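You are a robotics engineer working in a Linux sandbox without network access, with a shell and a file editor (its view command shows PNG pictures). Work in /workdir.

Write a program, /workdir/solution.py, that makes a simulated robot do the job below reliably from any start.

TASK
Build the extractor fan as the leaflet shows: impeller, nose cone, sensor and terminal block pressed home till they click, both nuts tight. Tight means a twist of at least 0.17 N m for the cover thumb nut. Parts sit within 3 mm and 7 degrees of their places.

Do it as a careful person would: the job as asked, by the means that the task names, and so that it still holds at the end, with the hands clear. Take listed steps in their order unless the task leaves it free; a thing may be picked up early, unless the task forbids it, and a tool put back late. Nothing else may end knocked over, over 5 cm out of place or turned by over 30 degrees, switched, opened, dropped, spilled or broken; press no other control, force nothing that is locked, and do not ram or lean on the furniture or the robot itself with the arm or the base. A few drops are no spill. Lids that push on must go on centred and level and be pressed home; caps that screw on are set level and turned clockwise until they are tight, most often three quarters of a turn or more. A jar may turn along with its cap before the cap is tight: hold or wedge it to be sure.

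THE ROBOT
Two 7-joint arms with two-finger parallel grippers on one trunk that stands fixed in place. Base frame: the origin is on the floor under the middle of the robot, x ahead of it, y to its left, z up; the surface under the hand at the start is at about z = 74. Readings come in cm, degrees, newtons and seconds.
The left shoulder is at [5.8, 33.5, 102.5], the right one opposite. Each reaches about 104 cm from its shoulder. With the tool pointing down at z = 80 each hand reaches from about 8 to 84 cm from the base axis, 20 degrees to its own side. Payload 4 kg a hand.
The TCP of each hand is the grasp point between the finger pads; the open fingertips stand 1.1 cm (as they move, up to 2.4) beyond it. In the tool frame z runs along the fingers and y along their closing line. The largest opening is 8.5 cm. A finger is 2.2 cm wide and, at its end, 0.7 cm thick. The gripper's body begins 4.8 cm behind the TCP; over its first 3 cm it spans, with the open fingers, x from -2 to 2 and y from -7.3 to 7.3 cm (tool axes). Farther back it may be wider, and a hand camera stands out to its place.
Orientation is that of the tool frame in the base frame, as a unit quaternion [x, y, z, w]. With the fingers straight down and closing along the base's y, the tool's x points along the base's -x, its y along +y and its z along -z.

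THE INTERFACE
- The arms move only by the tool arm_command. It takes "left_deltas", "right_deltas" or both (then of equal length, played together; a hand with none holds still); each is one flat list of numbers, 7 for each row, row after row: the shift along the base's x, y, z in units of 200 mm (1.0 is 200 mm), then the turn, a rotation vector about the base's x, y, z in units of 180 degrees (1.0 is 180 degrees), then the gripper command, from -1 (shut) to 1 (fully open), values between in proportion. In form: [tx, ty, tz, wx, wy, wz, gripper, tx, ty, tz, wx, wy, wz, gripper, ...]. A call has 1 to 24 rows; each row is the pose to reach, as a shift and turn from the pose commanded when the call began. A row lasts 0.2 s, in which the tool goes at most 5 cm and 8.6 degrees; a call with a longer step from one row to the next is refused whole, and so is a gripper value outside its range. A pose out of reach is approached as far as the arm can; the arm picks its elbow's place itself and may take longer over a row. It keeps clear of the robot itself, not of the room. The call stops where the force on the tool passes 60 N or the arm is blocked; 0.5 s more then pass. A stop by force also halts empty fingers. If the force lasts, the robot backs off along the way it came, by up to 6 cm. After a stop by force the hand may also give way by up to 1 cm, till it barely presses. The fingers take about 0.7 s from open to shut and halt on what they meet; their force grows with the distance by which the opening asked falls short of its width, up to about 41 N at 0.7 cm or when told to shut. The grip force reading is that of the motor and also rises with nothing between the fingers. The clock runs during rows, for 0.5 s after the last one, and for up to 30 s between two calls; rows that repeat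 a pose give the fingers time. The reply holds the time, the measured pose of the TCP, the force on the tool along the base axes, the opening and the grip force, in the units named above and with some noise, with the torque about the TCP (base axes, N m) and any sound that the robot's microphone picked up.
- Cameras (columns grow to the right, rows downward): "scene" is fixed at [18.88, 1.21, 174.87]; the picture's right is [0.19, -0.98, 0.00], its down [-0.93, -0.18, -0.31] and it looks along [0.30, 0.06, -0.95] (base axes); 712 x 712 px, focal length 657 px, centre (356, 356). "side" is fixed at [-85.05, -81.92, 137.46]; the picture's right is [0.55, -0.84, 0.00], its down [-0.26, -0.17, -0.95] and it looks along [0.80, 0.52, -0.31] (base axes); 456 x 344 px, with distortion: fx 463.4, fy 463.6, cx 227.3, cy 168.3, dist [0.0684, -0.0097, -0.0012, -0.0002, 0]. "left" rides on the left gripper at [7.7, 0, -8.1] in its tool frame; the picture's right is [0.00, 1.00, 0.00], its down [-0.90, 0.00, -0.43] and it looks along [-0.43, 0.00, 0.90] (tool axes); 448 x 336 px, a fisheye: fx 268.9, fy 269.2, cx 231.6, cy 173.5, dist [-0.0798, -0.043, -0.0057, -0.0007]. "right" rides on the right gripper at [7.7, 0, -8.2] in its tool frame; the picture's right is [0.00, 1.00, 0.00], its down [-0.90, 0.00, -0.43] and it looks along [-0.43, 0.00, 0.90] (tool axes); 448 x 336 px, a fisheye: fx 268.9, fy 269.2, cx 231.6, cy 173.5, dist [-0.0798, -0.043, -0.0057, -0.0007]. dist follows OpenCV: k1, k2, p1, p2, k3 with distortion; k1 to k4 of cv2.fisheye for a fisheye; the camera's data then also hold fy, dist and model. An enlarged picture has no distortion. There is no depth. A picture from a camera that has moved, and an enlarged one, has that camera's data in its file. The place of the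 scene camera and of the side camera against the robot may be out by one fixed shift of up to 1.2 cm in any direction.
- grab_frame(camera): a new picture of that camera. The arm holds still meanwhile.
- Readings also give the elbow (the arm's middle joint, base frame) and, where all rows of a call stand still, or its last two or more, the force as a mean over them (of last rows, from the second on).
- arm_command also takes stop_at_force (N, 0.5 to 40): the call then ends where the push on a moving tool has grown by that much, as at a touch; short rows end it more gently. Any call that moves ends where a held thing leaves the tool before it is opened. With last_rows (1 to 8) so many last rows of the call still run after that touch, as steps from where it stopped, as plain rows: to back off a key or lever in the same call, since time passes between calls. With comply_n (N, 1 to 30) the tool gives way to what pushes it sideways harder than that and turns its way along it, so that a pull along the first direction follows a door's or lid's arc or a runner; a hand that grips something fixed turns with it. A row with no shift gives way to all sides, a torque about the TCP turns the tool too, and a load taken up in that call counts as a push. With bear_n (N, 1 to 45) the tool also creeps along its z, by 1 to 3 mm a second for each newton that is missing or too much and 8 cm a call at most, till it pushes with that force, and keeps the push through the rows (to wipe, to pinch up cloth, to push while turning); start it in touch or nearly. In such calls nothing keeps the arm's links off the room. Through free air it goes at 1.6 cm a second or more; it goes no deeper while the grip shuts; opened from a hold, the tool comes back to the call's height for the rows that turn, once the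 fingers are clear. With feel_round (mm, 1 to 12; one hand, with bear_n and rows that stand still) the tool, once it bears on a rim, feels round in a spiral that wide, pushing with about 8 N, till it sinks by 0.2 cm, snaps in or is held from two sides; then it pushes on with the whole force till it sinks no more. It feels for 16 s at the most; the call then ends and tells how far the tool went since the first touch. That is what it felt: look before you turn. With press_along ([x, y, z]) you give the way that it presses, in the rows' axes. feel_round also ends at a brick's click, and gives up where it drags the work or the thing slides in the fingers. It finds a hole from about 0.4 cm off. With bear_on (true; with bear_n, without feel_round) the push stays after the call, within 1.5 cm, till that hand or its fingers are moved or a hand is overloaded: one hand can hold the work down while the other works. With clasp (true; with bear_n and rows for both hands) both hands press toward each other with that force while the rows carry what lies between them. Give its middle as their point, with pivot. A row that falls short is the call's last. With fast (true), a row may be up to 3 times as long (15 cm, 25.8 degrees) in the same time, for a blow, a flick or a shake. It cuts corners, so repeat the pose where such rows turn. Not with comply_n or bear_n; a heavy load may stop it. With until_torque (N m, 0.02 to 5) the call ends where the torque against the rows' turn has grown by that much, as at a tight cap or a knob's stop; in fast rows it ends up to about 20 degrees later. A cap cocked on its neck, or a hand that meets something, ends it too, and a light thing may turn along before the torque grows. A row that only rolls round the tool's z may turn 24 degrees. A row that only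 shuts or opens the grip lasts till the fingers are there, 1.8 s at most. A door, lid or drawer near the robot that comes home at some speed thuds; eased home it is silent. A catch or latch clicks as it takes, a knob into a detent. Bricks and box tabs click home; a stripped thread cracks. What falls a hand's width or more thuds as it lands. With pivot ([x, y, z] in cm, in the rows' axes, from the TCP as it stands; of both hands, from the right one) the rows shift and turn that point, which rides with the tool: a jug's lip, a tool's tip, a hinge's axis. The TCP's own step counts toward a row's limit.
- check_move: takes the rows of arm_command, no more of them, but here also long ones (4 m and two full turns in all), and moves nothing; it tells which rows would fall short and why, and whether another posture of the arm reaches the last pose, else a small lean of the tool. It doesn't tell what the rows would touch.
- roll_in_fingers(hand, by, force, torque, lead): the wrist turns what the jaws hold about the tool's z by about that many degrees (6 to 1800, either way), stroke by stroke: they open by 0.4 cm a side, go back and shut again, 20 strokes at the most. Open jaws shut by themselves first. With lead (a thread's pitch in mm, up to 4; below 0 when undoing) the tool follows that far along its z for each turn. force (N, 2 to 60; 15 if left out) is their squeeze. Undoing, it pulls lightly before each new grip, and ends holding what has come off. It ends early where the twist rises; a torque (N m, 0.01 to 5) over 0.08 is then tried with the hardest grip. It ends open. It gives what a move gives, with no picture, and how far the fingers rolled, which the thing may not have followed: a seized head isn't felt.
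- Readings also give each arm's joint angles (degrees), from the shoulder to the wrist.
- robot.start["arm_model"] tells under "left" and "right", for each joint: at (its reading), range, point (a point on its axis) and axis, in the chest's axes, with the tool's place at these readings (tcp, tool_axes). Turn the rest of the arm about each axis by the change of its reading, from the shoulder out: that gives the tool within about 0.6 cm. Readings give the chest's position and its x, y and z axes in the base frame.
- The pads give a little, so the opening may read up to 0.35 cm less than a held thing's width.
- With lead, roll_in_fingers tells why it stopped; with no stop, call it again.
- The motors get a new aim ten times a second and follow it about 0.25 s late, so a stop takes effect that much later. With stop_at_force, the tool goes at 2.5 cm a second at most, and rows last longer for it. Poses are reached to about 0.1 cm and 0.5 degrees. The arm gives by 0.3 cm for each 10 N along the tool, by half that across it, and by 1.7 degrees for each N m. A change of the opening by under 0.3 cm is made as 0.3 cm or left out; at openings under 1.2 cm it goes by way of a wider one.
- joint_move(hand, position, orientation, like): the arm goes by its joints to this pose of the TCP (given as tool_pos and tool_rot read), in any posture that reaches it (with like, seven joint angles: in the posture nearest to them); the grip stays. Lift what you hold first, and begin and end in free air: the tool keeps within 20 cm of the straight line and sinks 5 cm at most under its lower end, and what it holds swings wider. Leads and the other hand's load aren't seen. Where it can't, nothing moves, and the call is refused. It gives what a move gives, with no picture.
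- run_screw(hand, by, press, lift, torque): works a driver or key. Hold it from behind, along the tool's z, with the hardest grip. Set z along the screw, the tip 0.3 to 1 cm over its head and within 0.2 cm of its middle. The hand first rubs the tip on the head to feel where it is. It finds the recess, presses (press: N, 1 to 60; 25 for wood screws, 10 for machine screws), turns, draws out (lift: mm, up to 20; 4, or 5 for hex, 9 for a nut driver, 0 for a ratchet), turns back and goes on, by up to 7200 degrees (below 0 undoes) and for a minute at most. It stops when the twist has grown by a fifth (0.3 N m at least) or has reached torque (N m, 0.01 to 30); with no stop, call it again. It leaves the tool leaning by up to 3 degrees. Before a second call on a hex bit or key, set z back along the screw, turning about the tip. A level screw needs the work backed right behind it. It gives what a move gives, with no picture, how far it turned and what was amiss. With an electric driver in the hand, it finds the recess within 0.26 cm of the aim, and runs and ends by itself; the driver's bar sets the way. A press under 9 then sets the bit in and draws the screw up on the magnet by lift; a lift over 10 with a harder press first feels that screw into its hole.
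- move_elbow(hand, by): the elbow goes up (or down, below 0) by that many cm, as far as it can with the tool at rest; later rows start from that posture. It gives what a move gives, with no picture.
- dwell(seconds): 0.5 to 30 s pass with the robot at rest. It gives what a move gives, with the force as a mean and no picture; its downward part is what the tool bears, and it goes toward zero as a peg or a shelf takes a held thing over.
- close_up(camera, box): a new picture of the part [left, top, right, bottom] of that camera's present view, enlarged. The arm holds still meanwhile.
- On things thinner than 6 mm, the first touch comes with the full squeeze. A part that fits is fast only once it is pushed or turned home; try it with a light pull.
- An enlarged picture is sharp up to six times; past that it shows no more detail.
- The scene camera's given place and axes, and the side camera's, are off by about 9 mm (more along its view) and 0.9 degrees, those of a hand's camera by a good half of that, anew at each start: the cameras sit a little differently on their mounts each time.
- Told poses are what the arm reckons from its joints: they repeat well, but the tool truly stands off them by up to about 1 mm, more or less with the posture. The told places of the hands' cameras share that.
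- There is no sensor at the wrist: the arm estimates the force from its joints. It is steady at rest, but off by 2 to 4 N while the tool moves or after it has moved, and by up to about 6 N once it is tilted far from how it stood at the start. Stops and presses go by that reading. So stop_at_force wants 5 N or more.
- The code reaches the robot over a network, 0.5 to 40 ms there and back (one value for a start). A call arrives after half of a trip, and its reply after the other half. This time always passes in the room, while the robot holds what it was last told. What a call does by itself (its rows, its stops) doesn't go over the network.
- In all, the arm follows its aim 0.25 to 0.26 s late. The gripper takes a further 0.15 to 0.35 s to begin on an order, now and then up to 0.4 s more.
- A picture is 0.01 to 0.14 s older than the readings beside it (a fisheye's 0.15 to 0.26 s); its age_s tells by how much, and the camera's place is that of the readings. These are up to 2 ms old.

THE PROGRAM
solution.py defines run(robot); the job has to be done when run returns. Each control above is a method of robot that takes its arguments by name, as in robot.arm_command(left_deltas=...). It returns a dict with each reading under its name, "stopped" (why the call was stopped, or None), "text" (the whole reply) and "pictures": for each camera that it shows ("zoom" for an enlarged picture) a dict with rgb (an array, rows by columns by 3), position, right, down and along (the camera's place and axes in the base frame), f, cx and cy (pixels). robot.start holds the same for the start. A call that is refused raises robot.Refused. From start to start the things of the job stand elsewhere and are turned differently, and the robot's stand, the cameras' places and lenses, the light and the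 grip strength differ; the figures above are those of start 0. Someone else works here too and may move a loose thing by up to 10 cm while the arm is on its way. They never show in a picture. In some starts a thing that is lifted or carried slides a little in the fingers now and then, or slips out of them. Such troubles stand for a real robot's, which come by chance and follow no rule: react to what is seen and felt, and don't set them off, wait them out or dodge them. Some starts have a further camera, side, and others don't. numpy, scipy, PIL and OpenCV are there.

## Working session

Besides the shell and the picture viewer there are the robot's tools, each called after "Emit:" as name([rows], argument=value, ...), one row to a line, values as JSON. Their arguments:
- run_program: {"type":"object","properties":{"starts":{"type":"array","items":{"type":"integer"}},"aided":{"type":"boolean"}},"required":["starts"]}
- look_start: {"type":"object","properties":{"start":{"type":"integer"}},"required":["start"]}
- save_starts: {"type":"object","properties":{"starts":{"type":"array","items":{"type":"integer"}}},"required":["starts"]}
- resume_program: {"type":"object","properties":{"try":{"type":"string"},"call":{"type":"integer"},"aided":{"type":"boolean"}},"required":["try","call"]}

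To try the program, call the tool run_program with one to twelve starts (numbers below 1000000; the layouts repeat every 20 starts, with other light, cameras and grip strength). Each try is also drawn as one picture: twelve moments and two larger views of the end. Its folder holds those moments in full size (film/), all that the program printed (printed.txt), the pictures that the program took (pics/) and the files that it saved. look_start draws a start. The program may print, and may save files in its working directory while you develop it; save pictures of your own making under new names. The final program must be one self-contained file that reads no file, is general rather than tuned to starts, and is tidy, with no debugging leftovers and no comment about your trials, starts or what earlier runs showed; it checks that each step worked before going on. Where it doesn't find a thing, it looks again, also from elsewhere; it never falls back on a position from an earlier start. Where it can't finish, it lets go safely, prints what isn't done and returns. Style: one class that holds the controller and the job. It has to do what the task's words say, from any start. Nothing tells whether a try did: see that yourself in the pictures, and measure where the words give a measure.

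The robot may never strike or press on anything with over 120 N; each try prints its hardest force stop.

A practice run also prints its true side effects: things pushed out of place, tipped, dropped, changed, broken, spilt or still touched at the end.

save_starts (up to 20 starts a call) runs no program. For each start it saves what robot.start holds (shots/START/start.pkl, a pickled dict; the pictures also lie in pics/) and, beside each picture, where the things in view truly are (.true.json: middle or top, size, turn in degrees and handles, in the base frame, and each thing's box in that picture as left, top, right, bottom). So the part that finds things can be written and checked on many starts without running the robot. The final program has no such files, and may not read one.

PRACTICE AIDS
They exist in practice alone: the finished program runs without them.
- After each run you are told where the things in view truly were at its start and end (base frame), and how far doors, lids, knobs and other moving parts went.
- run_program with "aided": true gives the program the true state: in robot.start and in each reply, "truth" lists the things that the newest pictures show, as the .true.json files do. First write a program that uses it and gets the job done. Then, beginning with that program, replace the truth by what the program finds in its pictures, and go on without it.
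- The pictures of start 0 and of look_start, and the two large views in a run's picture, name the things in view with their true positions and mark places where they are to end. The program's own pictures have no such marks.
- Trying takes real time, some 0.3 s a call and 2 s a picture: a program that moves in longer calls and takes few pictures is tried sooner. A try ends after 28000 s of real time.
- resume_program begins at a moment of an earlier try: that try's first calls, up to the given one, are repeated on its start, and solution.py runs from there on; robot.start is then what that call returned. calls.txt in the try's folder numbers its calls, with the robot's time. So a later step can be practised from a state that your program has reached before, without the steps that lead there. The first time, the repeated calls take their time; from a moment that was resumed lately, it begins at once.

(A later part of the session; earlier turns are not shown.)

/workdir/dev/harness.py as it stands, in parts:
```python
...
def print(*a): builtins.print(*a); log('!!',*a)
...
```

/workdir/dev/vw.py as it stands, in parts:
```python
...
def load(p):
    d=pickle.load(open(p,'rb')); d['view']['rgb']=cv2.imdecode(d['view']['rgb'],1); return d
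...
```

```bash
cd /workdir; cat ev.sh lg.sh mk.sh; cat dev/harness.py; cat dev/full.py; ./ev.sh 026_start2 | tail -50; echo ======; ./ev.sh 026_start6 | tail -60
```

```text
#!/bin/bash
# ev.sh run : events only
grep -E '^(!!|# (MARK install|UNWIND|EXAMINE|choose|marks|nut end|mount|END))|heard|roll_in|REFUSED|left the|no longer' /workdir/runs/$1*/log.txt | sed 's/arm_command //; s/left_deltas/L/; s/right_deltas/R/; s/ q=\[[^]]*\]//; s/ T=\[[^]]*\]//; s/the force on the tool changed.*/F/; s/stop_at_force/sf/; s/ pos=\[[^]]*\]//' | tr -d "'" | cut -c1-${2:-200}
#!/bin/bash
# lg.sh run : condensed log
grep -v -e ' dwell' -e close_up /workdir/runs/$1*/log.txt | sed 's/arm_command //; s/left_deltas/L/; s/right_deltas/R/; s/ q=\[[^]]*\]//; s/ T=\[[^]]*\]//; s/the force on the tool changed.*/F/; s/np.float64//g; s/stop_at_force/sf/' | tr -d "'"
#!/bin/bash
# mk.sh files... : core + harness + experiment files -> solution.py
cd /workdir; (sed '/^def run(robot)/,$d' dev/core.py; cat dev/harness.py; for f in "$@"; do cat dev/$f; done) > solution.py; python3 -c "import solution"


# ================= dev harness =================
import pickle, time, os, traceback, builtins
from PIL import Image
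TN={'plate':'fan back plate','parts tray':'fan parts tray','cover tray':'fan cover tray','motor':'fan motor','impeller':'impeller','nose cone':'nose cone','timer board':'timer board','capacitor':'capacitor','sensor':'humidity sensor','terminal block':'terminal block','cover':'fan cover','first nut':'cover thumb nut','second nut':'cover thumb nut'}
np.set_printoptions(precision=2,suppress=True,linewidth=200,legacy='1.25')
LOG=[]
def log(*a):
    if not LOG: LOG.append(open('log.txt','a'))
    LOG[0].write(' '.join(f'{x:.2f}' if isinstance(x,(float,np.floating)) else str(x) for x in a)+'\n'); LOG[0].flush()
def print(*a): builtins.print(*a); log('!!',*a)
class Spy:
    def __init__(s,r): s.r=r; s.start=r.start; s.Refused=r.Refused; s.n=0; s.truth={}; s.fresh={}; s.note(r.start)
    def note(s,rep):
        for t in rep.get('truth') or []:
            if t['name']!='cover thumb nut': s.truth[t['name']]=t; s.fresh[t['name']]=s.n
        n=[t for t in rep.get('truth') or [] if t['name']=='cover thumb nut']
        if n: s.truth['nuts']=n; s.fresh['cover thumb nut']=s.n
    def __getattr__(s,k):
        def f(**a):
            try: rep=getattr(s.r,k)(**a)
            except s.Refused as e: s.n+=1; log(s.n,k,'REFUSED',e); raise
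            s.n+=1; s.note(rep)
            h=a.get('hand') or ('left' if 'left_deltas' in a else 'right' if 'right_deltas' in a else None)
            line=f"{s.n} {k} { {x:(len(v)//7 if x.endswith('deltas') else v) for x,v in a.items()} }"
            if h: line+=f" t={rep.get('time')} pos={rep.get(h+'_tool_pos')} F={rep.get(h+'_ft_force')} T={rep.get(h+'_ft_torque')} w={rep.get(h+'_opening')} g={rep.get(h+'_gripper_force')} q={rep.get(h+'_joint angles')}"
            extra=[l[:150] for l in rep['text'].split('\n') if not l.startswith(('left','right','time','chest','truth'))] if k not in('close_up','grab_frame') else []
            log(line+(' || '+' '.join(extra) if extra else ''))
            return rep
        return f
class Dev(FanBuilder):
    keep=True; depth=0
    def __init__(s,robot):
        if 'pictures' not in robot.start or 'arm_model' not in robot.start or robot.start.get('time',0)>0:
            s.robot=None; s.raw=robot; return
        super().__init__(Spy(robot)); s.start0={k:v for k,v in robot.start.items() if k in('arm_model','chest position')}
    def log(s,*a): log('#',*a)
    def mark(s,tag):
        s.call('dwell',seconds=.5); st={k:v for k,v in s.__dict__.items() if k not in('robot','raw')}; st['n']=s.robot.n
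        st['readings']={k:v for k,v in s.readings.items() if k!='pictures'}
        pickle.dump(st,open(f'mark_{s.robot.n}.pkl','wb')); s.log('MARK',tag,s.robot.n,'t',s.readings['time'],'cpu',time.process_time())
    def resume(s,path):
        st=pickle.load(open(path,'rb')); now=s.raw.start; s.robot=Spy(s.raw); s.robot.n=st.pop('n')
        s.__dict__.update(st); s.robot.start=s.start0; s.readings.update(now)
    def picture(s,hand,point,size):
        v=super().picture(hand,point,size); v.n=s.robot.n
        if s.keep:
            d=dict(v.__dict__); d.pop('image'); d['rgb']=cv2.imencode('.jpg',v.rgb,[1,97,cv2.IMWRITE_JPEG_SAMPLING_FACTOR,cv2.IMWRITE_JPEG_SAMPLING_FACTOR_444])[1]
            pickle.dump(dict(view=d,mount=dict(s.mount),white=dict(s.white),where=dict(s.where),held=dict(s.held),seated=dict(s.seated),table=s.table,truth=dict(s.robot.truth)),open(f'view{s.robot.n:04d}.pkl','wb'))
        return v
    def draw(s,view,name,pose,tag=''):
        im=cv2.resize((255*(view.rgb/255)**.7).astype(np.uint8),None,fx=1.5,fy=1.5,interpolation=cv2.INTER_CUBIC)
        for nm,ps in (zip(name,pose) if isinstance(name,list) else [(name,pose)]):
            E=outline(SHAPES[nm],carry(inv(ps),s.camera(view)[:3,3])); P=carry(ps,E[:,:3]); P=P[s.in_sight(view,P,nm)]
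            for u in (s.project(view,P)[0]+.5)*1.5-.5: cv2.circle(im,tuple(np.round(u*16).astype(int)),14,(255,0,255),-1,cv2.LINE_AA,4)
        if tag is not None: Image.fromarray(im).save(f'd{view.n:04d}{tag}.jpg',quality=85)
        return im
    def err(s,name,pose):
        c=carry(pose,(0,0,SHAPES[name].height/2)); T=s.robot.truth
        L=T.get('nuts',[]) if 'nut' in name else [T[TN[name]]] if TN.get(name) in T else []
        if not L: return ''
        t=min(L,key=lambda t:norm(c-t['centre'])); return f"| err{(c-t['centre']).round(2)} yaw={t['yaw']} tilt={t['tilt']} foot={t['foot_top_z'][0]}"
    def fit(s,views,name,guess,spread=RESTING,window=.3,axes=np.eye(3),calibrate=False):
        p,sh=super().fit(views,name,guess,spread,window,axes,calibrate)
        who=traceback.extract_stack(limit=2)[0].name
        if who=='<genexpr>': who=traceback.extract_stack(limit=3)[0].name
        if who=='examine': s.exam=(views,name); s.fits.append((round(sh,2),round(float(p[2,2]),2)))
        elif who!='calibrate' or calibrate:
            s.log(f'fit[{who}]',name,float(sh),axes.T@(middle(name,p)-middle(name,guess)),(axes.T@turn_between(guess,p)).round(1),s.err(name,p))
            if s.keep and who!='take_stock': s.draw(views[0],name,p)
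        if calibrate: m=inv(MOUNT)@s.mount[views[0].hand]; s.log('mount',len(views),m[:3,3],turn_between(np.eye(4),m),'table',p[2,3],'bright',views[1].rgb.mean(),'noise',views[1].noise)
        return p,sh
    def scan(s,view,name,*a,**k):
        s.depth+=1
        try: r=super().scan(view,name,*a,**k)
        finally: s.depth-=1
        who=traceback.extract_stack(limit=2)[0].name
        if not s.depth and who not in('calibrate','examine'): s.log(f'scan[{who}]',name,np.array([x for x,_ in r]),s.err(name,r[0][1]))
        return r
    def take_stock(s,tray,pose,view):
        super().take_stock(tray,pose,view); N=[n for n in s.where if not n.startswith(('behind','holder'))]; s.draw(view,N,[s.where[n] for n in N])
    def examine(s,hand,name,centre):
        s.fits=[]; r=super().examine(hand,name,centre); s.log('EXAMINE',name,centre,r,sorted(s.fits[:-1])[::-1][:8],'rest',s.fits[-1:],*((s.err(name,s.where[name]),'my tilt',round(np.degrees(np.arccos(np.clip(s.where[name][2,2],-1,1))))) if r else ()))
        if r:
            for v in s.exam[0]: s.draw(v,name,s.where[name])
        s.exam=None; return r
    def check_load(s,hand):
        super().check_load(hand); l=s.held[hand]; s.log('LOAD',l.name,s.err(l.name,s.pose(hand)@l.pose))
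    def marks(s,*a):
        r=super().marks(*a); s.log('marks',r); return r
    def choose(s,hand,name,grasps,pose):
        g=super().choose(hand,name,grasps,pose); who=traceback.extract_stack(limit=2)[0].name
        if who!='<lambda>' and hasattr(g,'tool'): s.log('choose',who,hand,name,grasps.__name__,g.cost,'open',g.opening,'hd',round(azimuth(g.tool[:,0])),'lean',round(np.degrees(np.arcsin(g.tool[2,0]))),'strain',s.strain(hand,g.tool))
        return g
    def install(s,name):
        s.mark('install '+name); return super().install(name)
    def insert(s,hand):
        s.mark('insert'); return super().insert(hand)
    def screw_on(s,name):
        s.mark('screw'); super().screw_on(name)
        h=list(s.busy)[0]; s.picture(h,s.where[name][:3,3],13); s.log('nut end',s.err(name,s.where[name]),s.err('cover',s.where['cover']))
    def unwind(s,hand):
        s.log('UNWIND',hand); super().unwind(hand)
    def drag(s,hand,name):
        s.log('UNWIND-no: DRAG',name); super().drag(hand,name)
    def prepare(s):
        if not s.worker: super().prepare()
def main(robot,path=None):
    s=Dev(robot)
    if path: s.resume(path)
    try: s.build()
    except Exception: print(traceback.format_exc()); raise
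    s.log('END t',s.readings['time'],'cpu',time.process_time())
def run(robot): main(robot)
# marks 0.54
# choose present left terminal block turning_grasps 0.35 open 4.36 hd -60 lean -30 strain 0.00
# choose pick left terminal block turning_grasps 0.35 open 4.36 hd -60 lean -30 strain 0.00
!! Trouble: the way of the left hand is barred.
# MARK install terminal block 324 t 584.70 cpu 115.20
# EXAMINE terminal block [43.34 21.85 75.05] True [(0.57, 0.94), (0.57, 0.0), (0.57, -0.0), (0.56, 0.96), (0.55, 1.0), (0.55, 0.0), (0.55, -0.0), (0.55, 0.0)] rest [(0.34, 1.0)] | err[ 1.08 -1.41  2.3
!! Trouble: the terminal block is not where it was.
# MARK install terminal block 345 t 627.30 cpu 132.05
# EXAMINE terminal block [39.58 26.19 75.05] True [(0.98, -0.01), (0.97, 0.01), (0.97, 0.0), (0.97, 0.0), (0.97, -0.01), (0.97, -0.01), (0.96, 0.0), (0.96, 0.0)] rest [(0.96, 0.0)] | err[-0.04  0.09  
# marks 0.00
# marks 0.00
# marks 0.00
# marks 0.54
# choose present left terminal block turning_grasps 0.70 open 4.36 hd -52 lean -30 strain 0.00
# choose pick left terminal block turning_grasps 0.70 open 4.36 hd -52 lean -30 strain 0.00
!! Trouble: the way of the left hand is barred.
# MARK install terminal block 389 t 718.80 cpu 152.77
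# EXAMINE terminal block [39.56 26.19 75.05] True [(0.92, 0.01), (0.92, -0.01), (0.91, 0.01), (0.88, -0.03), (0.85, 0.03), (0.84, 0.03), (0.84, 0.03), (0.84, -0.01)] rest [(0.92, -0.0)] | err[-0.04  0
# marks 0.00
# marks 0.00
# marks 0.00
# UNWIND left
# marks 0.55
# choose present left terminal block turning_grasps 2.68 open 4.36 hd -52 lean -30 strain 0.00
# choose pick left terminal block turning_grasps 2.68 open 4.36 hd -52 lean -30 strain 0.00
!! Trouble: the way of the left hand is barred.
# MARK install terminal block 435 t 821.60 cpu 174.85
# EXAMINE terminal block [39.54 26.2  75.05] True [(0.96, 0.01), (0.96, 0.01), (0.96, 0.01), (0.96, 0.01), (0.96, 0.01), (0.96, 0.01), (0.96, -0.01), (0.96, -0.01)] rest [(0.89, -0.0)] | err[0.01 0.04
# marks 0.00
# marks 0.00
# marks 0.00
# UNWIND left
# marks 0.55
# choose present left terminal block turning_grasps 4.73 open 4.36 hd -51 lean -30 strain 0.00
# choose present left terminal block flat_grasps 1.25 open 4.36 hd -51 lean 0 strain 0.00
# choose pick left terminal block flat_grasps 1.25 open 4.36 hd -51 lean 0 strain 0.00
# marks 0.55
# choose present left terminal block turning_grasps 0.35 open 4.36 hd -60 lean -30 strain 0.06
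# choose pick left terminal block turning_grasps 0.35 open 4.36 hd -60 lean -30 strain 0.06
!! Trouble: the way of the left hand is barred.
# MARK install terminal block 497 t 949.60 cpu 204.18
# EXAMINE terminal block [47.36 22.18 75.05] True [(0.95, -0.0), (0.95, -0.0), (0.95, -0.0), (0.95, -0.0), (0.95, 0.0), (0.95, 0.0), (0.95, 0.0), (0.95, 0.0)] rest [(0.95, 0.0)] | err[-0.03  0.06  0.0
# marks 0.00
# marks 0.55
# choose present left terminal block turning_grasps 2.36 open 4.36 hd -59 lean -30 strain 0.05
# choose pick left terminal block turning_grasps 2.36 open 4.36 hd -59 lean -30 strain 0.05
!! Trouble: the way of the left hand is barred.
# UNWIND left
!! Not done: terminal block, cover, first nut, second nut
# END t 1011.30 cpu 214.01
======
246 {L: 3} t=439.6 F=[-2.7, 3.0, 21.5] w=2.0 g=39.8 || heard: snap
# MARK install terminal block 250 t 444.20 cpu 81.96
# marks 0.00
# marks 0.00
# marks 0.59
# choose present left terminal block turning_grasps 10.70 open 4.36 hd -162 lean -30 strain 0.40
# choose present left terminal block flat_grasps 0.64 open 4.38 hd -72 lean 0 strain 0.00
# choose pick left terminal block flat_grasps 0.64 open 4.38 hd -72 lean 0 strain 0.00
# marks 0.55
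# choose present left terminal block turning_grasps 0.35 open 4.36 hd -90 lean -30 strain 0.00
# choose pick left terminal block turning_grasps 0.35 open 4.36 hd -90 lean -30 strain 0.00
!! Trouble: the way of the left hand is barred.
# MARK install terminal block 297 t 538.90 cpu 100.52
# EXAMINE terminal block [49.61 27.94 75.02] True [(0.9, -0.0), (0.89, 0.01), (0.89, 0.0), (0.89, -0.0), (0.88, 0.01), (0.88, 0.01), (0.88, 0.01), (0.88, 0.01)] rest [(0.87, -0.0)] | err[ 0.09 -0.14  
# marks 0.00
# marks 0.00
# marks 0.00
# marks 0.55
# choose present left terminal block turning_grasps 2.35 open 4.36 hd -90 lean -30 strain 0.00
# choose pick left terminal block turning_grasps 2.35 open 4.36 hd -90 lean -30 strain 0.00
!! Trouble: the way of the left hand is barred.
# MARK install terminal block 340 t 628.10 cpu 121.08
# EXAMINE terminal block [49.62 27.98 75.02] True [(0.94, 0.01), (0.94, -0.01), (0.93, 0.01), (0.93, -0.0), (0.92, 0.01), (0.92, 0.01), (0.92, 0.01), (0.92, 0.01)] rest [(0.94, 0.0)] | err[ 0.13 -0.1 
# marks 0.55
# choose present left terminal block turning_grasps 4.35 open 4.36 hd -90 lean -30 strain 0.00
# choose present left terminal block flat_grasps 0.31 open 4.36 hd -90 lean 0 strain 0.00
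# choose pick left terminal block flat_grasps 0.31 open 4.36 hd -90 lean 0 strain 0.00
# marks 0.56
# choose present left terminal block turning_grasps 0.35 open 4.36 hd -90 lean -30 strain 0.00
# choose pick left terminal block turning_grasps 0.35 open 4.36 hd -90 lean -30 strain 0.00
!! Trouble: the way of the left hand is barred.
# MARK install terminal block 389 t 721.40 cpu 145.81
# EXAMINE terminal block [41.27 21.32 75.02] True [(0.98, 0.0), (0.98, 0.0), (0.98, 0.0), (0.98, 0.0), (0.97, 0.0), (0.97, 0.0), (0.97, 0.0), (0.97, -0.0)] rest [(0.92, -0.0)] | err[ 0.06 -0.1   0.01]
# marks 0.00
# marks 0.00
# marks 0.56
# choose present left terminal block turning_grasps 2.35 open 4.36 hd -90 lean -30 strain 0.00
# choose pick left terminal block turning_grasps 2.35 open 4.36 hd -90 lean -30 strain 0.00
!! Trouble: the way of the left hand is barred.
# MARK install terminal block 428 t 800.10 cpu 166.42
# EXAMINE terminal block [41.35 21.23 75.02] True [(0.96, 0.01), (0.96, 0.01), (0.96, 0.01), (0.96, 0.01), (0.96, 0.01), (0.96, 0.01), (0.96, -0.01), (0.96, -0.01)] rest [(0.92, -0.0)] | err[ 0.07 -0.
# marks 0.00
# marks 0.55
# choose present left terminal block turning_grasps 4.35 open 4.36 hd -91 lean -30 strain 0.00
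# choose present left terminal block flat_grasps 0.31 open 4.36 hd -91 lean 0 strain 0.00
# choose pick left terminal block flat_grasps 0.31 open 4.36 hd -91 lean 0 strain 0.00
# marks 0.55
# choose present left terminal block turning_grasps 0.35 open 4.36 hd -90 lean -30 strain 0.00
# choose pick left terminal block turning_grasps 0.35 open 4.36 hd -90 lean -30 strain 0.00
!! Trouble: the way of the left hand is barred.
# MARK install terminal block 480 t 904.00 cpu 192.52
# EXAMINE terminal block [37.31 21.39 75.02] True [(0.75, 0.02), (0.74, 0.03), (0.74, 0.03), (0.74, 0.03), (0.74, 0.03), (0.74, 0.03), (0.74, 0.02), (0.74, 0.02)] rest [(0.74, 0.0)] | err[ 0.11 -0.08 
# marks 0.00
# marks 0.55
# choose present left terminal block turning_grasps 2.35 open 4.36 hd -90 lean -30 strain 0.00
# choose pick left terminal block turning_grasps 2.35 open 4.36 hd -90 lean -30 strain 0.00
!! Trouble: the way of the left hand is barred.
# UNWIND left
!! Not done: terminal block, cover, first nut, second nut
# END t 973.90 cpu 202.45
```

```bash
cd /workdir; grep -n -B14 -A8 "barred" runs/026_start6/log.txt | head -60 | cut -c1-420; echo; grep -n -B10 -A3 "barred" runs/026_start2/log.txt | head -40 | cut -c1-420
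```

```text
432-# choose pick left terminal block turning_grasps 0.35 open 4.36 hd -90 lean -30 strain 0.00
433-277 arm_command {'left_deltas': 8} t=497.2 pos=[49.53, 25.59, 79.66] F=[-1.2, -0.3, -1.0] T=[0.21, -0.39, -0.05] w=4.37 g=0.0 q=[5.5, 52.8, -36.7, 96.2, 56.1, 72.9, 20.4]
434-278 dwell {'seconds': 0.5}
435-279 close_up {'camera': 'left', 'box': [169, 117, 292, 240]}
436-# scan[measure] terminal block [1.71] | err[ 0.13 -0.13  0.02] yaw=0.0 tilt=90 foot=74.4
437-# fit[measure] terminal block 0.83 [-0.03  0.05  0.  ] [-0. -0. -0.] | err[ 0.11 -0.07  0.02] yaw=0.0 tilt=90 foot=74.4
438-280 arm_command {'left_deltas': 1} t=499.2 pos=[49.53, 25.59, 79.64] F=[-1.3, -0.3, -1.2] T=[0.22, -0.38, -0.06] w=4.37 g=0.0 q=[5.4, 52.8, -36.7, 96.2, 56.1, 72.8, 20.4]
439-281 arm_command {'left_deltas': 8, 'stop_at_force': 10} t=501.3 pos=[49.57, 27.09, 77.14] F=[-1.9, 0.5, -2.5] T=[0.18, -0.24, -0.16] w=4.37 g=0.0 q=[4.6, 54.8, -34.9, 97.9, 58.5, 69.5, 19.0]
440-282 arm_command {'left_deltas': 1} t=503.1 pos=[49.58, 27.06, 77.15] F=[-1.3, 0.6, -2.3] T=[0.15, -0.18, -0.1] w=2.99 g=39.5 q=[4.6, 54.8, -34.9, 97.9, 58.5, 69.5, 19.0]
441-283 dwell {'seconds': 0.5}
442-284 close_up {'camera': 'left', 'box': [169, 141, 294, 267]}
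443-# fit[pick] terminal block 0.86 [ 0.01  0.01 -0.  ] [-0.1  0.   0. ] | err[ 0.11 -0.06  0.02] yaw=0.0 tilt=90 foot=74.4
444-285 arm_command {'left_deltas': 3} t=505.4 pos=[49.63, 27.09, 79.23] F=[0.0, 1.1, -1.1] T=[0.05, -0.18, -0.02] w=2.99 g=39.5 q=[4.1, 52.5, -35.8, 97.6, 56.9, 71.1, 20.9]
445-286 arm_command {'left_deltas': 23} t=511.3 pos=[39.1, 21.56, 84.39] F=[1.0, -0.2, -3.2] T=[-0.2, 0.14, -0.28] w=2.99 g=39.8 q=[-59.7, 63.1, -71.2, 124.2, 29.7, 31.6, 68.4] || the left upper arm leant on something, up to 43 N hardest press of base, trunk or arm so far: 43 N stops so far: 1 stopped in row 17 (left hand): the arm was blocked (upper arm on something outside); the commanded pose is now the measured o
446:!! Trouble: the way of the left hand is barred.
447-287 arm_command {'left_deltas': 15} t=514.9 pos=[49.56, 27.08, 78.58] F=[0.1, -1.8, -1.7] T=[0.5, -0.2, 0.03] w=2.99 g=39.7 q=[7.5, 51.5, -29.9, 97.8, 53.8, 67.4, 22.7] || hardest press of base, trunk or arm so far: 43 N stops so far: 1
448-288 arm_command {'left_deltas': 12, 'stop_at_force': 6} t=517.8 pos=[49.62, 27.09, 77.13] F=[-3.0, 1.6, -0.9] T=[0.07, -0.44, -0.11] w=2.99 g=39.8 q=[7.9, 53.0, -29.0, 97.8, 54.7, 66.1, 21.6] || hardest press of base, trunk or arm so far: 43 N stops so far: 1 stopped in row 12 (left hand): the force on the tool changed by as much as was asked; the commanded pose now lies on the row's line, as far along as t
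449-289 arm_command {'left_deltas': 1} t=519.0 pos=[49.62, 27.09, 77.13] F=[-2.7, 1.7, -1.4] T=[0.07, -0.43, -0.11] w=4.37 g=0.1 q=[7.9, 53.0, -29.1, 97.8, 54.7, 66.1, 21.6] || hardest press of base, trunk or arm so far: 43 N stops so far: 1
450-290 arm_command {'left_deltas': 3} t=520.1 pos=[49.58, 27.04, 80.14] F=[-0.9, -0.7, -2.0] T=[0.5, -0.18, -0.03] w=4.37 g=0.1 q=[7.3, 49.7, -30.3, 97.5, 52.4, 68.6, 24.2] || hardest press of base, trunk or arm so far: 43 N stops so far: 1
451-291 arm_command {'left_deltas': 18} t=524.3 pos=[38.08, 3.77, 107.34] F=[0.5, 0.4, -2.3] T=[0.04, -0.05, -0.16] w=8.51 g=0.3 q=[24.5, 12.3, -31.3, 91.2, 18.9, 70.6, -59.9] || hardest press of base, trunk or arm so far: 43 N stops so far: 1
452-292 dwell {'seconds': 0.5} || hardest press of base, trunk or arm so far: 43 N stops so far: 1
453-293 close_up {'camera': 'left', 'box': [159, 35, 371, 247]}
454-# scan[find_plate] plate [0.59 0.27] | err[ 0.01 -0.13  0.09] yaw=-81.0 tilt=0 foot=74.0
--
504-# choose pick left terminal block turning_grasps 2.35 open 4.36 hd -90 lean -30 strain 0.00
505-320 arm_command {'left_deltas': 8} t=584.5 pos=[49.64, 25.54, 79.67] F=[-0.8, 0.2, -2.6] T=[0.31, -0.23, -0.09] w=4.39 g=0.0 q=[13.6, 49.2, -22.7, 95.9, 47.5, 66.0, 26.8] || hardest press of base, trunk or arm so far: 43 N stops so far: 1
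506-321 dwell {'seconds': 0.5} || hardest press of base, trunk or arm so far: 43 N stops so far: 1
507-322 close_up {'camera': 'left', 'box': [169, 117, 291, 240]}
508-# scan[measure] terminal block [1.7] | err[ 0.09 -0.13  0.  ] yaw=0.0 tilt=90 foot=74.4
509-# fit[measure] terminal block 0.86 [-0.04  0.02  0.01] [-0.  -0.  -0.1] | err[ 0.04 -0.12  0.01] yaw=0.0 tilt=90 foot=74.4
510-323 arm_command {'left_deltas': 1} t=586.5 pos=[49.59, 25.65, 79.68] F=[-1.2, 0.3, -3.8] T=[0.3, -0.29, -0.16] w=4.39 g=0.0 q=[13.1, 48.8, -22.9, 96.5, 47.5, 65.3, 26.9] || hardest press of base, trunk or arm so far: 43 N stops so far: 1
511-324 arm_command {'left_deltas': 8, 'stop_at_force': 10} t=588.6 pos=[49.58, 27.05, 77.11] F=[-1.7, -0.2, 0.1] T=[0.21, -0.51, -0.03] w=4.39 g=0.1 q=[12.5, 51.0, -21.4, 98.1, 49.7, 61.7, 25.3] || hardest press of base, trunk or arm so far: 43 N stops so far: 1
512-325 arm_command {'left_deltas': 1} t=590.4 pos=[49.58, 27.03, 77.15] F=[-2.0, -0.3, 0.3] T=[0.21, -0.54, -0.04] w=2.99 g=39.7 q=[12.5, 50.9, -21.4, 98.1, 49.7, 61.7, 25.3] || hardest press of base, trunk or arm so far: 43 N stops so far: 1
513-326 dwell {'seconds': 0.5} || hardest press of base, trunk or arm so far: 43 N stops so far: 1
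514-327 close_up {'camera': 'left', 'box': [169, 142, 292, 267]}
515-# fit[pick] terminal block 0.78 [ 0.02  0.   -0.  ] [-0.  0. -0.] | err[ 0.12 -0.12  0.01] yaw=0.0 tilt=90 foot=74.4
516-328 arm_command {'left_deltas': 3} t=592.6 pos=[49.58, 27.06, 79.22] F=[-1.4, -1.6, -1.3] T=[0.47, -0.44, 0.03] w=2.99 g=39.8 q=[12.0, 48.7, -22.2, 97.9, 48.3, 63.6, 27.1] || hardest press of base, trunk or arm so far: 43 N stops so far: 1
517-329 arm_command {'left_deltas': 23} t=599.1 pos=[38.65, 20.88, 84.57] F=[3.3, -2.5, -5.1] T=[-0.48, 0.33, -0.47] w=2.99 g=39.5 q=[-60.5, 63.2, -65.4, 124.8, 12.9, 28.3, 88.8] || the left upper arm leant on something, up to 89 N hardest press of base, trunk or arm so far: 87 N stops so far: 2 stopped in row 19 (left hand): the arm was blocked (upper arm on something outside); the commanded pose is now the measured
518:!! Trouble: the way of the left hand is barred.
519-330 arm_command {'left_deltas': 16} t=602.9 pos=[49.55, 27.01, 78.66] F=[-2.4, 0.7, -0.5] T=[-0.05, -0.56, -0.05] w=2.99 g=40.3 q=[15.9, 48.2, -15.7, 98.0, 44.5, 60.2, 30.0] || hardest press of base, trunk or arm so far: 87 N stops so far: 2
520-331 arm_command {'left_deltas': 12, 'stop_at_force': 6} t=605.9 pos=[49.56, 27.03, 77.15] F=[-3.9, 0.4, 3.5] T=[0.36, -0.5, -0.24] w=2.99 g=39.8 q=[16.3, 49.8, -15.1, 98.3, 45.4, 58.5, 28.6] || hardest press of base, trunk or arm so far: 87 N stops so far: 2
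521-332 arm_command {'left_deltas': 1} t=607.6 pos=[49.55, 27.04, 77.16] F=[-2.2, 0.4, -1.6] T=[0.29, -0.43, -0.24] w=4.37 g=0.0 q=[16.2, 49.8, -15.1, 98.2, 45.3, 58.6, 28.9] || hardest press of base, trunk or arm so far: 87 N stops so far: 2
522-333 arm_command {'left_deltas': 3} t=608.7 pos=[49.62, 27.0, 79.86] F=[-0.9, 1.1, -1.0] T=[0.1, -0.27, -0.11] w=4.37 g=0.0 q=[15.6, 46.8, -16.1, 97.8, 43.7, 61.4, 31.2] || hardest press of base, trunk or arm so far: 87 N stops so far: 2
523-334 arm_command {'left_deltas': 18} t=612.9 pos=[38.09, 3.68, 107.17] F=[-0.1, -0.6, -1.5] T=[0.16, -0.19, -0.07] w=8.49 g=0.2 q=[37.5, 11.1, -15.0, 91.5, 14.7, 69.6, -56.4] || hardest press of base, trunk or arm so far: 87 N stops so far: 2
524-335 dwell {'seconds': 0.5} || hardest press of base, trunk or arm so far: 87 N stops so far: 2
525-336 close_up {'camera': 'left', 'box': [159, 34, 371, 246]}
526-# scan[find_plate] plate [0.58 0.27] | err[ 0.03 -0.16  0.09] yaw=-81.0 tilt=0 foot=74.0
--
582-# choose pick left terminal block turning_grasps 0.35 open 4.36 hd -90 lean -30 strain 0.00
583-369 arm_command {'left_deltas': 8} t=678.0 pos=[41.24, 19.02, 79.63] F=[-0.2, -1.3, -1.0] T=[0.42, -0.31, 0.04] w=4.37 g=0.0 q=[32.0, 44.5, -11.9, 103.7, 35.8, 59.7, 22.5] || hardest press of base, trunk or arm so far: 87 N stops so far: 2
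584-370 dwell {'seconds': 0.5} || hardest press of base, trunk or arm so far: 87 N stops so far: 2
585-371 close_up {'camera': 'left', 'box': [170, 116, 293, 239]}
586-# scan[measure] terminal block [1.72] | err[ 0.1  -0.13  0.02] yaw=0.0 tilt=90 foot=74.4
587-# fit[measure] terminal block 0.86 [-0.02 -0.01 -0.  ] [-0.  -0.  -0.1] | err[ 0.07 -0.14  0.02] yaw=0.0 tilt=90 foot=74.4
588-372 arm_command {'left_deltas': 1} t=680.0 pos=[41.17, 18.87, 79.68] F=[-0.8, -0.2, -1.1] T=[0.26, -0.39, -0.03] w=4.37 g=0.0 q=[32.1, 44.4, -12.0, 103.8, 35.7, 59.7, 22.4] || hardest press of base, trunk or arm so far: 87 N stops so far: 2
589-373 arm_command {'left_deltas': 8, 'stop_at_force': 10} t=682.1 pos=[41.19, 20.33, 77.17] F=[1.2, -0.9, -1.9] T=[0.34, -0.11, 0.11] w=4.37 g=0.0 q=[31.5, 46.6, -10.6, 106.0, 37.9, 55.4, 20.8] || hardest press of base, trunk or arm so far: 87 N stops so far: 2
590-374 arm_command {'left_deltas': 1} t=683.7 pos=[41.27, 20.36, 77.17] F=[0.5, -1.0, -1.7] T=[0.37, -0.23, 0.03] w=2.99 g=39.5 q=[31.4, 46.7, -10.6, 105.8, 37.9, 55.4, 20.9] || hardest press of base, trunk or arm so far: 87 N stops so far: 2
591-375 dwell {'seconds': 0.5} || hardest press of base, trunk or arm so far: 87 N stops so far: 2
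592-376 close_up {'camera': 'left', 'box': [170, 141, 294, 267]}
593-# fit[pick] terminal block 0.88 [ 0.03  0.06 -0.  ] [-0.1  0.   0. ] | err[ 0.07 -0.08  0.02] yaw=0.0 tilt=90 foot=74.4

484-# scan[measure] terminal block [1.77] | err[0.01 0.11 0.06] yaw=30.0 tilt=90 foot=74.4
485-# fit[measure] terminal block 0.83 [-0.  0.  0.] [-0.  -0.   0.6] | err[0.01 0.11 0.06] yaw=30.0 tilt=90 foot=74.4
486-307 arm_command {'left_deltas': 1} t=543.3 pos=[44.62, 19.69, 79.73] F=[2.0, -0.1, 1.7] T=[-0.1, 0.26, -0.06] w=4.43 g=0.0 q=[2.6, 63.0, -52.5, 85.8, 50.0, 89.2, -8.2]
487-308 arm_command {'left_deltas': 8, 'stop_at_force': 10} t=545.5 pos=[43.85, 20.98, 77.22] F=[2.8, -1.6, 0.2] T=[0.13, 0.28, 0.09] w=4.41 g=0.1 q=[1.6, 64.4, -51.0, 89.0, 51.6, 85.5, -9.6]
488-309 arm_command {'left_deltas': 1} t=547.1 pos=[43.86, 20.98, 77.27] F=[2.5, -1.4, 0.2] T=[0.11, 0.3, -0.02] w=3.0 g=39.2 q=[1.4, 64.1, -51.1, 89.5, 51.7, 85.1, -9.8]
489-310 dwell {'seconds': 0.5}
490-311 close_up {'camera': 'left', 'box': [174, 139, 297, 264]}
491-# fit[pick] terminal block 0.85 [ 0.01  0.03 -0.  ] [-0.  -0.   0.8] | err[0.04 0.05 0.06] yaw=30.0 tilt=90 foot=74.4
492-312 arm_command {'left_deltas': 3} t=549.3 pos=[43.8, 20.95, 79.32] F=[1.8, 0.5, -1.1] T=[-0.12, 0.29, -0.1] w=3.0 g=40.0 q=[0.7, 62.4, -52.8, 89.3, 50.8, 87.3, -9.4]
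493-313 arm_command {'left_deltas': 23} t=555.1 pos=[43.51, 15.31, 84.47] F=[2.6, 2.0, -0.5] T=[-0.31, 0.28, -0.52] w=3.0 g=40.2 q=[-45.4, 66.5, -78.8, 118.4, 52.7, 37.5, 26.5] || the left upper arm leant on something, up to 22 N stops so far: 1 stopped in row 16 (left hand): the arm was blocked (upper arm on something outside); the commanded pose is now the measured one
494:!! Trouble: the way of the left hand is barred.
495-314 arm_command {'left_deltas': 14} t=558.6 pos=[43.83, 21.0, 78.73] F=[1.9, -1.5, 0.7] T=[0.1, 0.16, -0.08] w=3.0 g=39.8 q=[3.1, 60.3, -46.9, 89.4, 47.5, 83.4, -6.4] || stops so far: 1
496-315 arm_command {'left_deltas': 12, 'stop_at_force': 6} t=561.7 pos=[43.85, 20.96, 77.27] F=[2.3, 0.9, 1.5] T=[-0.21, 0.21, 0.12] w=3.0 g=39.8 q=[3.6, 61.6, -45.9, 89.6, 48.2, 81.9, -6.9] || stops so far: 1 stopped in row 12 (left hand): the force on the tool changed by as much as was asked; the commanded pose now lies on the row's line, as far along as t
497-316 arm_command {'left_deltas': 1} t=563.0 pos=[43.85, 20.96, 77.27] F=[2.3, 0.8, 1.0] T=[-0.19, 0.21, 0.13] w=4.37 g=0.2 q=[3.6, 61.6, -45.9, 89.6, 48.2, 81.9, -6.9] || stops so far: 1
--
593-# scan[measure] terminal block [1.62] | err[-0.06  0.1   0.06] yaw=38.0 tilt=90 foot=74.4
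594-# fit[measure] terminal block 0.82 [0.01 0.03 0.01] [-0.  -0.   0.7] | err[-0.05  0.13  0.07] yaw=38.0 tilt=90 foot=74.4
595-372 arm_command {'left_deltas': 1} t=677.5 pos=[41.17, 24.24, 79.72] F=[1.9, -0.6, -0.3] T=[0.0, 0.19, -0.02] w=4.41 g=0.1 q=[1.1, 54.4, -40.0, 95.2, 39.8, 77.4, -7.4] || stops so far: 1
596-373 arm_command {'left_deltas': 8, 'stop_at_force': 10} t=679.6 pos=[40.19, 25.43, 77.24] F=[1.4, -0.5, -0.7] T=[0.02, 0.14, -0.06] w=4.41 g=0.0 q=[0.5, 55.9, -38.5, 98.5, 41.6, 73.3, -8.8] || stops so far: 1
597-374 arm_command {'left_deltas': 1} t=681.0 pos=[40.2, 25.42, 77.25] F=[1.4, -0.4, -0.6] T=[0.04, 0.14, -0.05] w=3.0 g=39.8 q=[0.5, 55.8, -38.5, 98.5, 41.6, 73.3, -8.8] || stops so far: 1
598-375 dwell {'seconds': 0.5} || stops so far: 1
599-376 close_up {'camera': 'left', 'box': [173, 139, 296, 264]}
600-# fit[pick] terminal block 0.77 [ 0.02 -0.03 -0.  ] [-0.  -0.   0.2] | err[-0.04  0.09  0.07] yaw=38.0 tilt=90 foot=74.4
601-377 arm_command {'left_deltas': 3} t=683.2 pos=[40.21, 25.44, 79.28] F=[1.2, -1.0, -1.7] T=[0.12, 0.2, -0.1] w=3.0 g=39.7 q=[0.1, 53.6, -39.4, 98.2, 40.1, 75.2, -7.6] || stops so far: 1
602-378 arm_command {'left_deltas': 24} t=689.2 pos=[42.84, 16.09, 84.49] F=[0.4, 2.1, -1.7] T=[-0.3, -0.15, -0.26] w=3.0 g=39.1 q=[-47.6, 61.4, -70.9, 120.5, 37.2, 28.1, 43.8] || the left upper arm leant on something, up to 30 N stops so far: 2 stopped in row 17 (left hand): the arm was blocked (upper arm on something outside); the commanded pose is now the measured one
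603:!! Trouble: the way of the left hand is barred.
604-379 arm_command {'left_deltas': 15} t=692.8 pos=[40.16, 25.44, 78.7] F=[3.1, -1.8, 0.4] T=[0.17, 0.41, 0.02] w=3.0 g=40.1 q=[3.1, 52.4, -33.8, 98.5, 37.2, 72.2, -4.8] || stops so far: 2
605-380 arm_command {'left_deltas': 12, 'stop_at_force': 6} t=695.8 pos=[40.19, 25.42, 77.26] F=[2.7, -2.3, 0.6] T=[0.19, 0.3, -0.01] w=3.0 g=40.4 q=[3.6, 53.8, -33.0, 98.6, 37.9, 70.6, -5.4] || stops so far: 2 stopped in row 12 (left hand): the force on the tool changed by as much as was asked; the commanded pose now lies on the row's line, as far along as t
606-381 arm_command {'left_deltas': 1} t=697.0 pos=[40.19, 25.42, 77.26] F=[2.7, -2.0, 0.3] T=[0.19, 0.28, -0.02] w=4.37 g=0.1 q=[3.6, 53.9, -33.0, 98.6, 37.9, 70.6, -5.4] || stops so far: 2
--
669-# scan[measure] terminal block [1.62] | err[-0.05  0.09  0.05] yaw=38.0 tilt=90 foot=74.4
670-# fit[measure] terminal block 0.91 [-0.01  0.01  0.  ] [-0.  -0.   0.5] | err[-0.06  0.1   0.06] yaw=38.0 tilt=90 foot=74.4
671-418 arm_command {'left_deltas': 1} t=779.8 pos=[41.2, 24.26, 79.81] F=[3.0, 1.6, -0.8] T=[-0.27, 0.28, 0.2] w=4.33 g=0.0 q=[-2.0, 56.8, -46.3, 95.4, 43.9, 80.5, -11.1] || stops so far: 2
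672-419 arm_command {'left_deltas': 8, 'stop_at_force': 10} t=781.9 pos=[40.2, 25.41, 77.31] F=[2.8, 1.3, 1.3] T=[-0.21, 0.17, 0.02] w=4.33 g=0.1 q=[-2.6, 58.3, -44.7, 98.4, 45.6, 76.5, -12.8] || stops so far: 2
673-420 arm_command {'left_deltas': 1} t=783.7 pos=[40.21, 25.4, 77.32] F=[2.9, 1.2, 1.3] T=[-0.2, 0.18, 0.02] w=3.0 g=39.6 q=[-2.6, 58.3, -44.7, 98.4, 45.6, 76.6, -12.8] || stops so far: 2
674-421 dwell {'seconds': 0.5} || stops so far: 2
675-422 close_up {'camera': 'left', 'box': [173, 139, 296, 263]}
676-# fit[pick] terminal block 0.86 [ 0.  0. -0.] [ 0.  -0.   0.6] | err[-0.06  0.1   0.06] yaw=38.0 tilt=90 foot=74.4
677-423 arm_command {'left_deltas': 3} t=786.0 pos=[40.27, 25.39, 79.24] F=[2.7, 0.6, 1.2] T=[-0.24, 0.15, -0.02] w=3.0 g=39.6 q=[-3.0, 56.2, -45.5, 98.1, 44.0, 78.3, -11.6] || stops so far: 2
678-424 arm_command {'left_deltas': 24} t=792.3 pos=[42.67, 15.95, 84.87] F=[1.7, 1.0, 0.4] T=[-0.05, 0.14, -0.26] w=3.0 g=39.7 q=[-47.0, 62.4, -74.8, 120.1, 44.3, 32.4, 34.9] || the left upper arm leant on something, up to 82 N hardest press of base, trunk or arm so far: 81 N stops so far: 3 stopped in row 17 (left hand): the arm was blocked (upper arm on something outside); the commanded pose is now the measured on
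```

```bash
cd /workdir; ls runs/026_start6 | grep -v -e '^view' -e '^d0' -e '^mark'; ls runs/026_start6/film; python3 -c "
import json,glob
for i in range(20):
    f=glob.glob(f'shots/{i}/pics/*.true.json')
    names={}
    for g in f:
        d=json.load(open(g))
        L=d if isinstance(d,list) else d.get('things',d)
        for t in L:
            names[t['name']]=t
    print(i,[ (n,t.get('centre')) for n,t in names.items() if not any(k in n for k in ('fan','impeller','cone','board','capac','sensor','terminal','nut'))])
"
```

```text
calls.txt
film
film.png
log.txt
pics
printed.txt
solution.py
00_0s.png
01_45s.png
02_70s.png
03_109s.png
04_175s.png
05_226s.png
06_316s.png
07_399s.png
08_548s.png
09_760s.png
10_846s.png
11_974s.png
0 []
1 []
2 []
3 []
4 []
5 []
6 []
7 []
8 []
9 []
10 []
11 []
12 []
13 []
14 []
15 []
16 []
17 []
18 []
19 []
```

View /workdir/runs/026_start6/film.png

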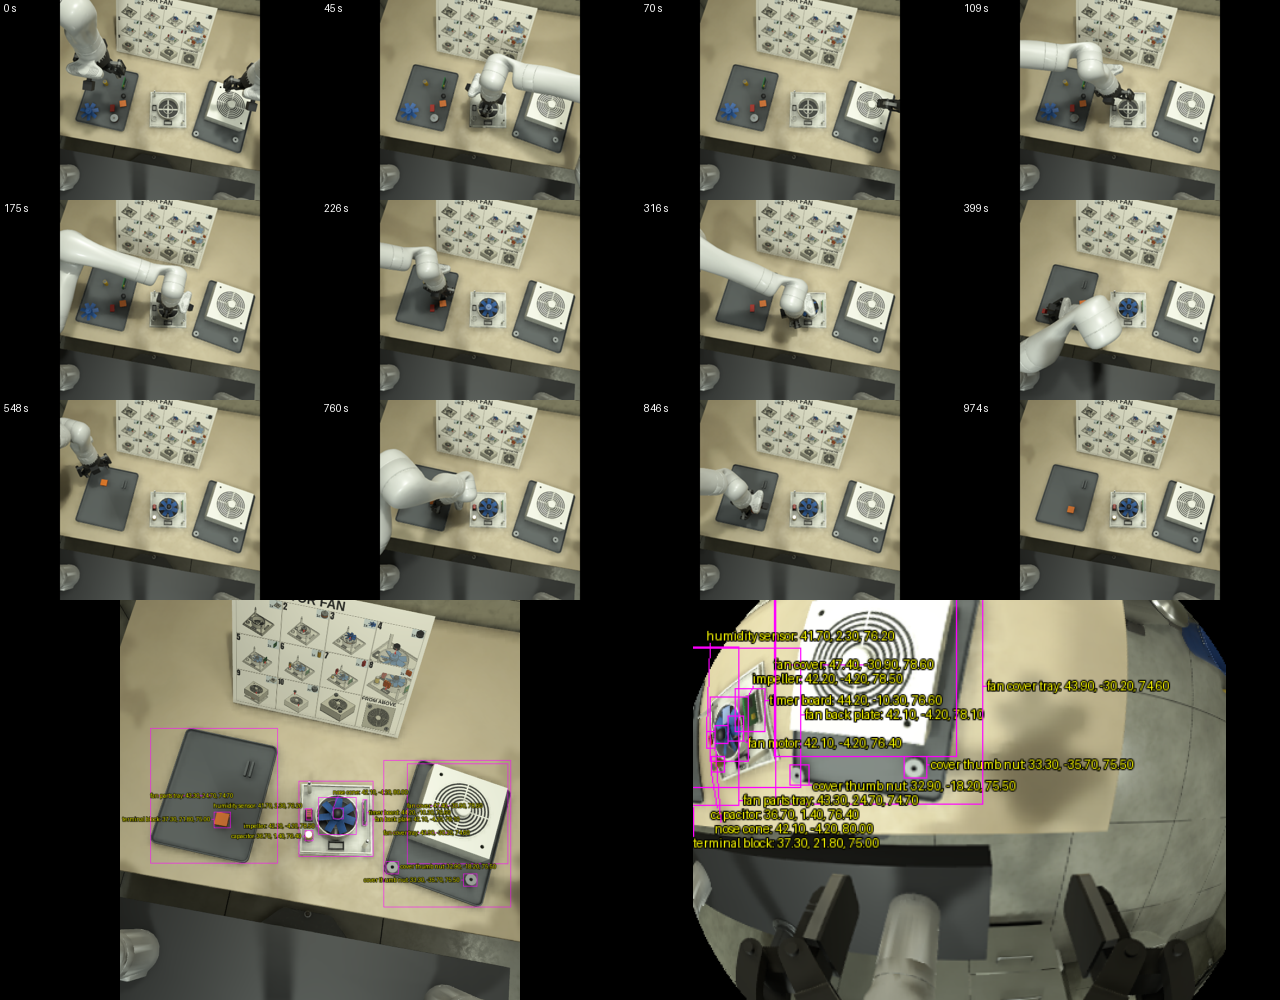

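```bash
cd /workdir; ls shots/*/pics | grep -c side.png; ls shots/*/pics/*side.png; cat runs/026_start6/printed.txt | tail -20; python3 - <<'E'
import pickle,numpy as np
s=pickle.load(open('shots/6/start.pkl','rb'))
np.set_printoptions(precision=2,suppress=True)
for h in('left','right'):
    a=s['arm_model'][h]
    for k in a: print(h,k,np.array(a[k]))
print(s['text'][:1500])
E
```

```text
20
shots/0/pics/000_side.png
shots/1/pics/000_side.png
shots/10/pics/000_side.png
shots/11/pics/000_side.png
shots/12/pics/000_side.png
shots/13/pics/000_side.png
shots/14/pics/000_side.png
shots/15/pics/000_side.png
shots/16/pics/000_side.png
shots/17/pics/000_side.png
shots/18/pics/000_side.png
shots/19/pics/000_side.png
shots/2/pics/000_side.png
shots/3/pics/000_side.png
shots/4/pics/000_side.png
shots/5/pics/000_side.png
shots/6/pics/000_side.png
shots/7/pics/000_side.png
shots/8/pics/000_side.png
shots/9/pics/000_side.png
Trouble: the way of the left hand is barred.
Trouble: the way of the left hand is barred.
Trouble: the way of the left hand is barred.
Trouble: the way of the left hand is barred.
Trouble: the way of the left hand is barred.
Trouble: the way of the left hand is barred.
Not done: terminal block, cover, first nut, second nut
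left at [ -1.4   12.82 -29.87  86.     6.46  82.74 151.27]
left range [[-175.  175.]
 [-126.  126.]
 [-175.  175.]
 [   2.  145.]
 [-175.  175.]
 [-117.  117.]
 [-175.  175.]]
left point [[  6.    33.   -12.84]
 [  5.99  33.54   0.  ]
 [ 10.64  34.29  20.51]
 [ 15.01  33.84  41.1 ]
 [ 32.87  23.37  38.58]
 [ 42.08  18.32  37.27]
 [ 42.12  18.3   20.53]]
left axis [[ 0.    0.   -1.  ]
 [-0.02  1.    0.  ]
 [ 0.22  0.01  0.98]
 [ 0.46  0.88 -0.11]
 [ 0.87 -0.48 -0.12]
 [ 0.48  0.88  0.  ]
 [ 0.   -0.   -1.  ]]
left slides [False False False False False False False]
left tcp [42.16 18.29  6.32]
left tool_axes [[-1. -0. -0.]
 [-0.  1. -0.]
 [ 0. -0. -1.]]
right at [-39.72  35.   -76.58  93.33  34.58  79.55 138.98]
right range [[-175.  175.]
 [-126.  126.]
 [-175.  175.]
 [   2.  145.]
 [-175.  175.]
 [-117.  117.]
 [-175.  175.]]
right point [[  6.   -33.   -12.84]
 [  5.66 -33.41   0.  ]
 [ 14.53 -41.62  17.23]
 [ 23.52 -48.89  34.82]
 [ 38.66 -34.97  31.41]
 [ 46.5  -28.1   29.5 ]
 [ 46.5  -28.08  12.76]]
right axis [[ 0.    0.    1.  ]
 [ 0.64  0.77  0.  ]
 [-0.44  0.37 -0.82]
 [-0.46  0.69  0.56]
 [-0.74 -0.65  0.18]
 [-0.66  0.75 -0.  ]
 [-0.   -0.    1.  ]]
right slides [False False False False False False False]
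right tcp [ 46.52 -28.08  -1.45]
right tool_axes [[-1. -0. -0.]
 [-0.  1.  0.]
 [ 0.  0. -1.]]
time: 0.0
left_tool_pos: [42.16, 18.31, 108.8]
left_tool_rot: [-0.001, 1.0, 0.0, 0.002]
left_ft_force: [0.0, 0.0, 0.0]
left_ft_torque: [0.0, 0.0, 0.0]
left_opening: 8.51
left_gripper_force: 0.1
left_joint angles: [-1.4, 12.8, -29.9, 86.0, 6.5, 82.7, 151.3]
left_elbow: [14.99, 33.78, 143.61]
right_tool_pos: [46.54, -28.05, 101.04]
right_tool_rot: [-0.001, 1.0, 0.0, 0.001]
right_ft_force: [0.0, 0.0, 0.0]
right_ft_torque: [0.0, 0.0, 0.0]
right_opening: 8.51
right_gripper_force: 0.2
right_joint angles: [-39.7, 35.0, -76.6, 93.3, 34.6, 79.5, 139.0]
right_elbow: [23.49, -48.88, 137.3]
chest position: [-0.01, -0.01, 102.48]
chest axes: [[1.0, 0.0004, 0.0], [-0.0004, 1.0, 0.0], [0.0, 0.0, 1.0]]
```

```bash
cd /workdir; python3 mont.py /tmp/sides.png 4 456 $(for i in 0 1 2 3 4 5 6 7 8 9 10 11; do echo shots/$i/pics/000_side.png; done); python3 mont.py /tmp/sides2.png 4 456 $(for i in 12 13 14 15 16 17 18 19; do echo shots/$i/pics/000_side.png; done); cat mont.py
```

```text
import sys
from PIL import Image, ImageDraw
out,cols,size=sys.argv[1],int(sys.argv[2]),int(sys.argv[3])
fs=sys.argv[4:]
ims=[Image.open(f).convert('RGB') for f in fs]
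w=size;h=max(int(size*i.size[1]/i.size[0]) for i in ims)
rows=(len(ims)+cols-1)//cols
M=Image.new('RGB',(w*cols,h*rows))
for k,i in enumerate(ims):
    i=i.resize((w,int(w*i.size[1]/i.size[0])),Image.LANCZOS)
    ImageDraw.Draw(i).text((3,3),fs[k].split('/')[-1],fill=(255,255,0))
    M.paste(i,((k%cols)*w,(k//cols)*h))
M.save(out)
```

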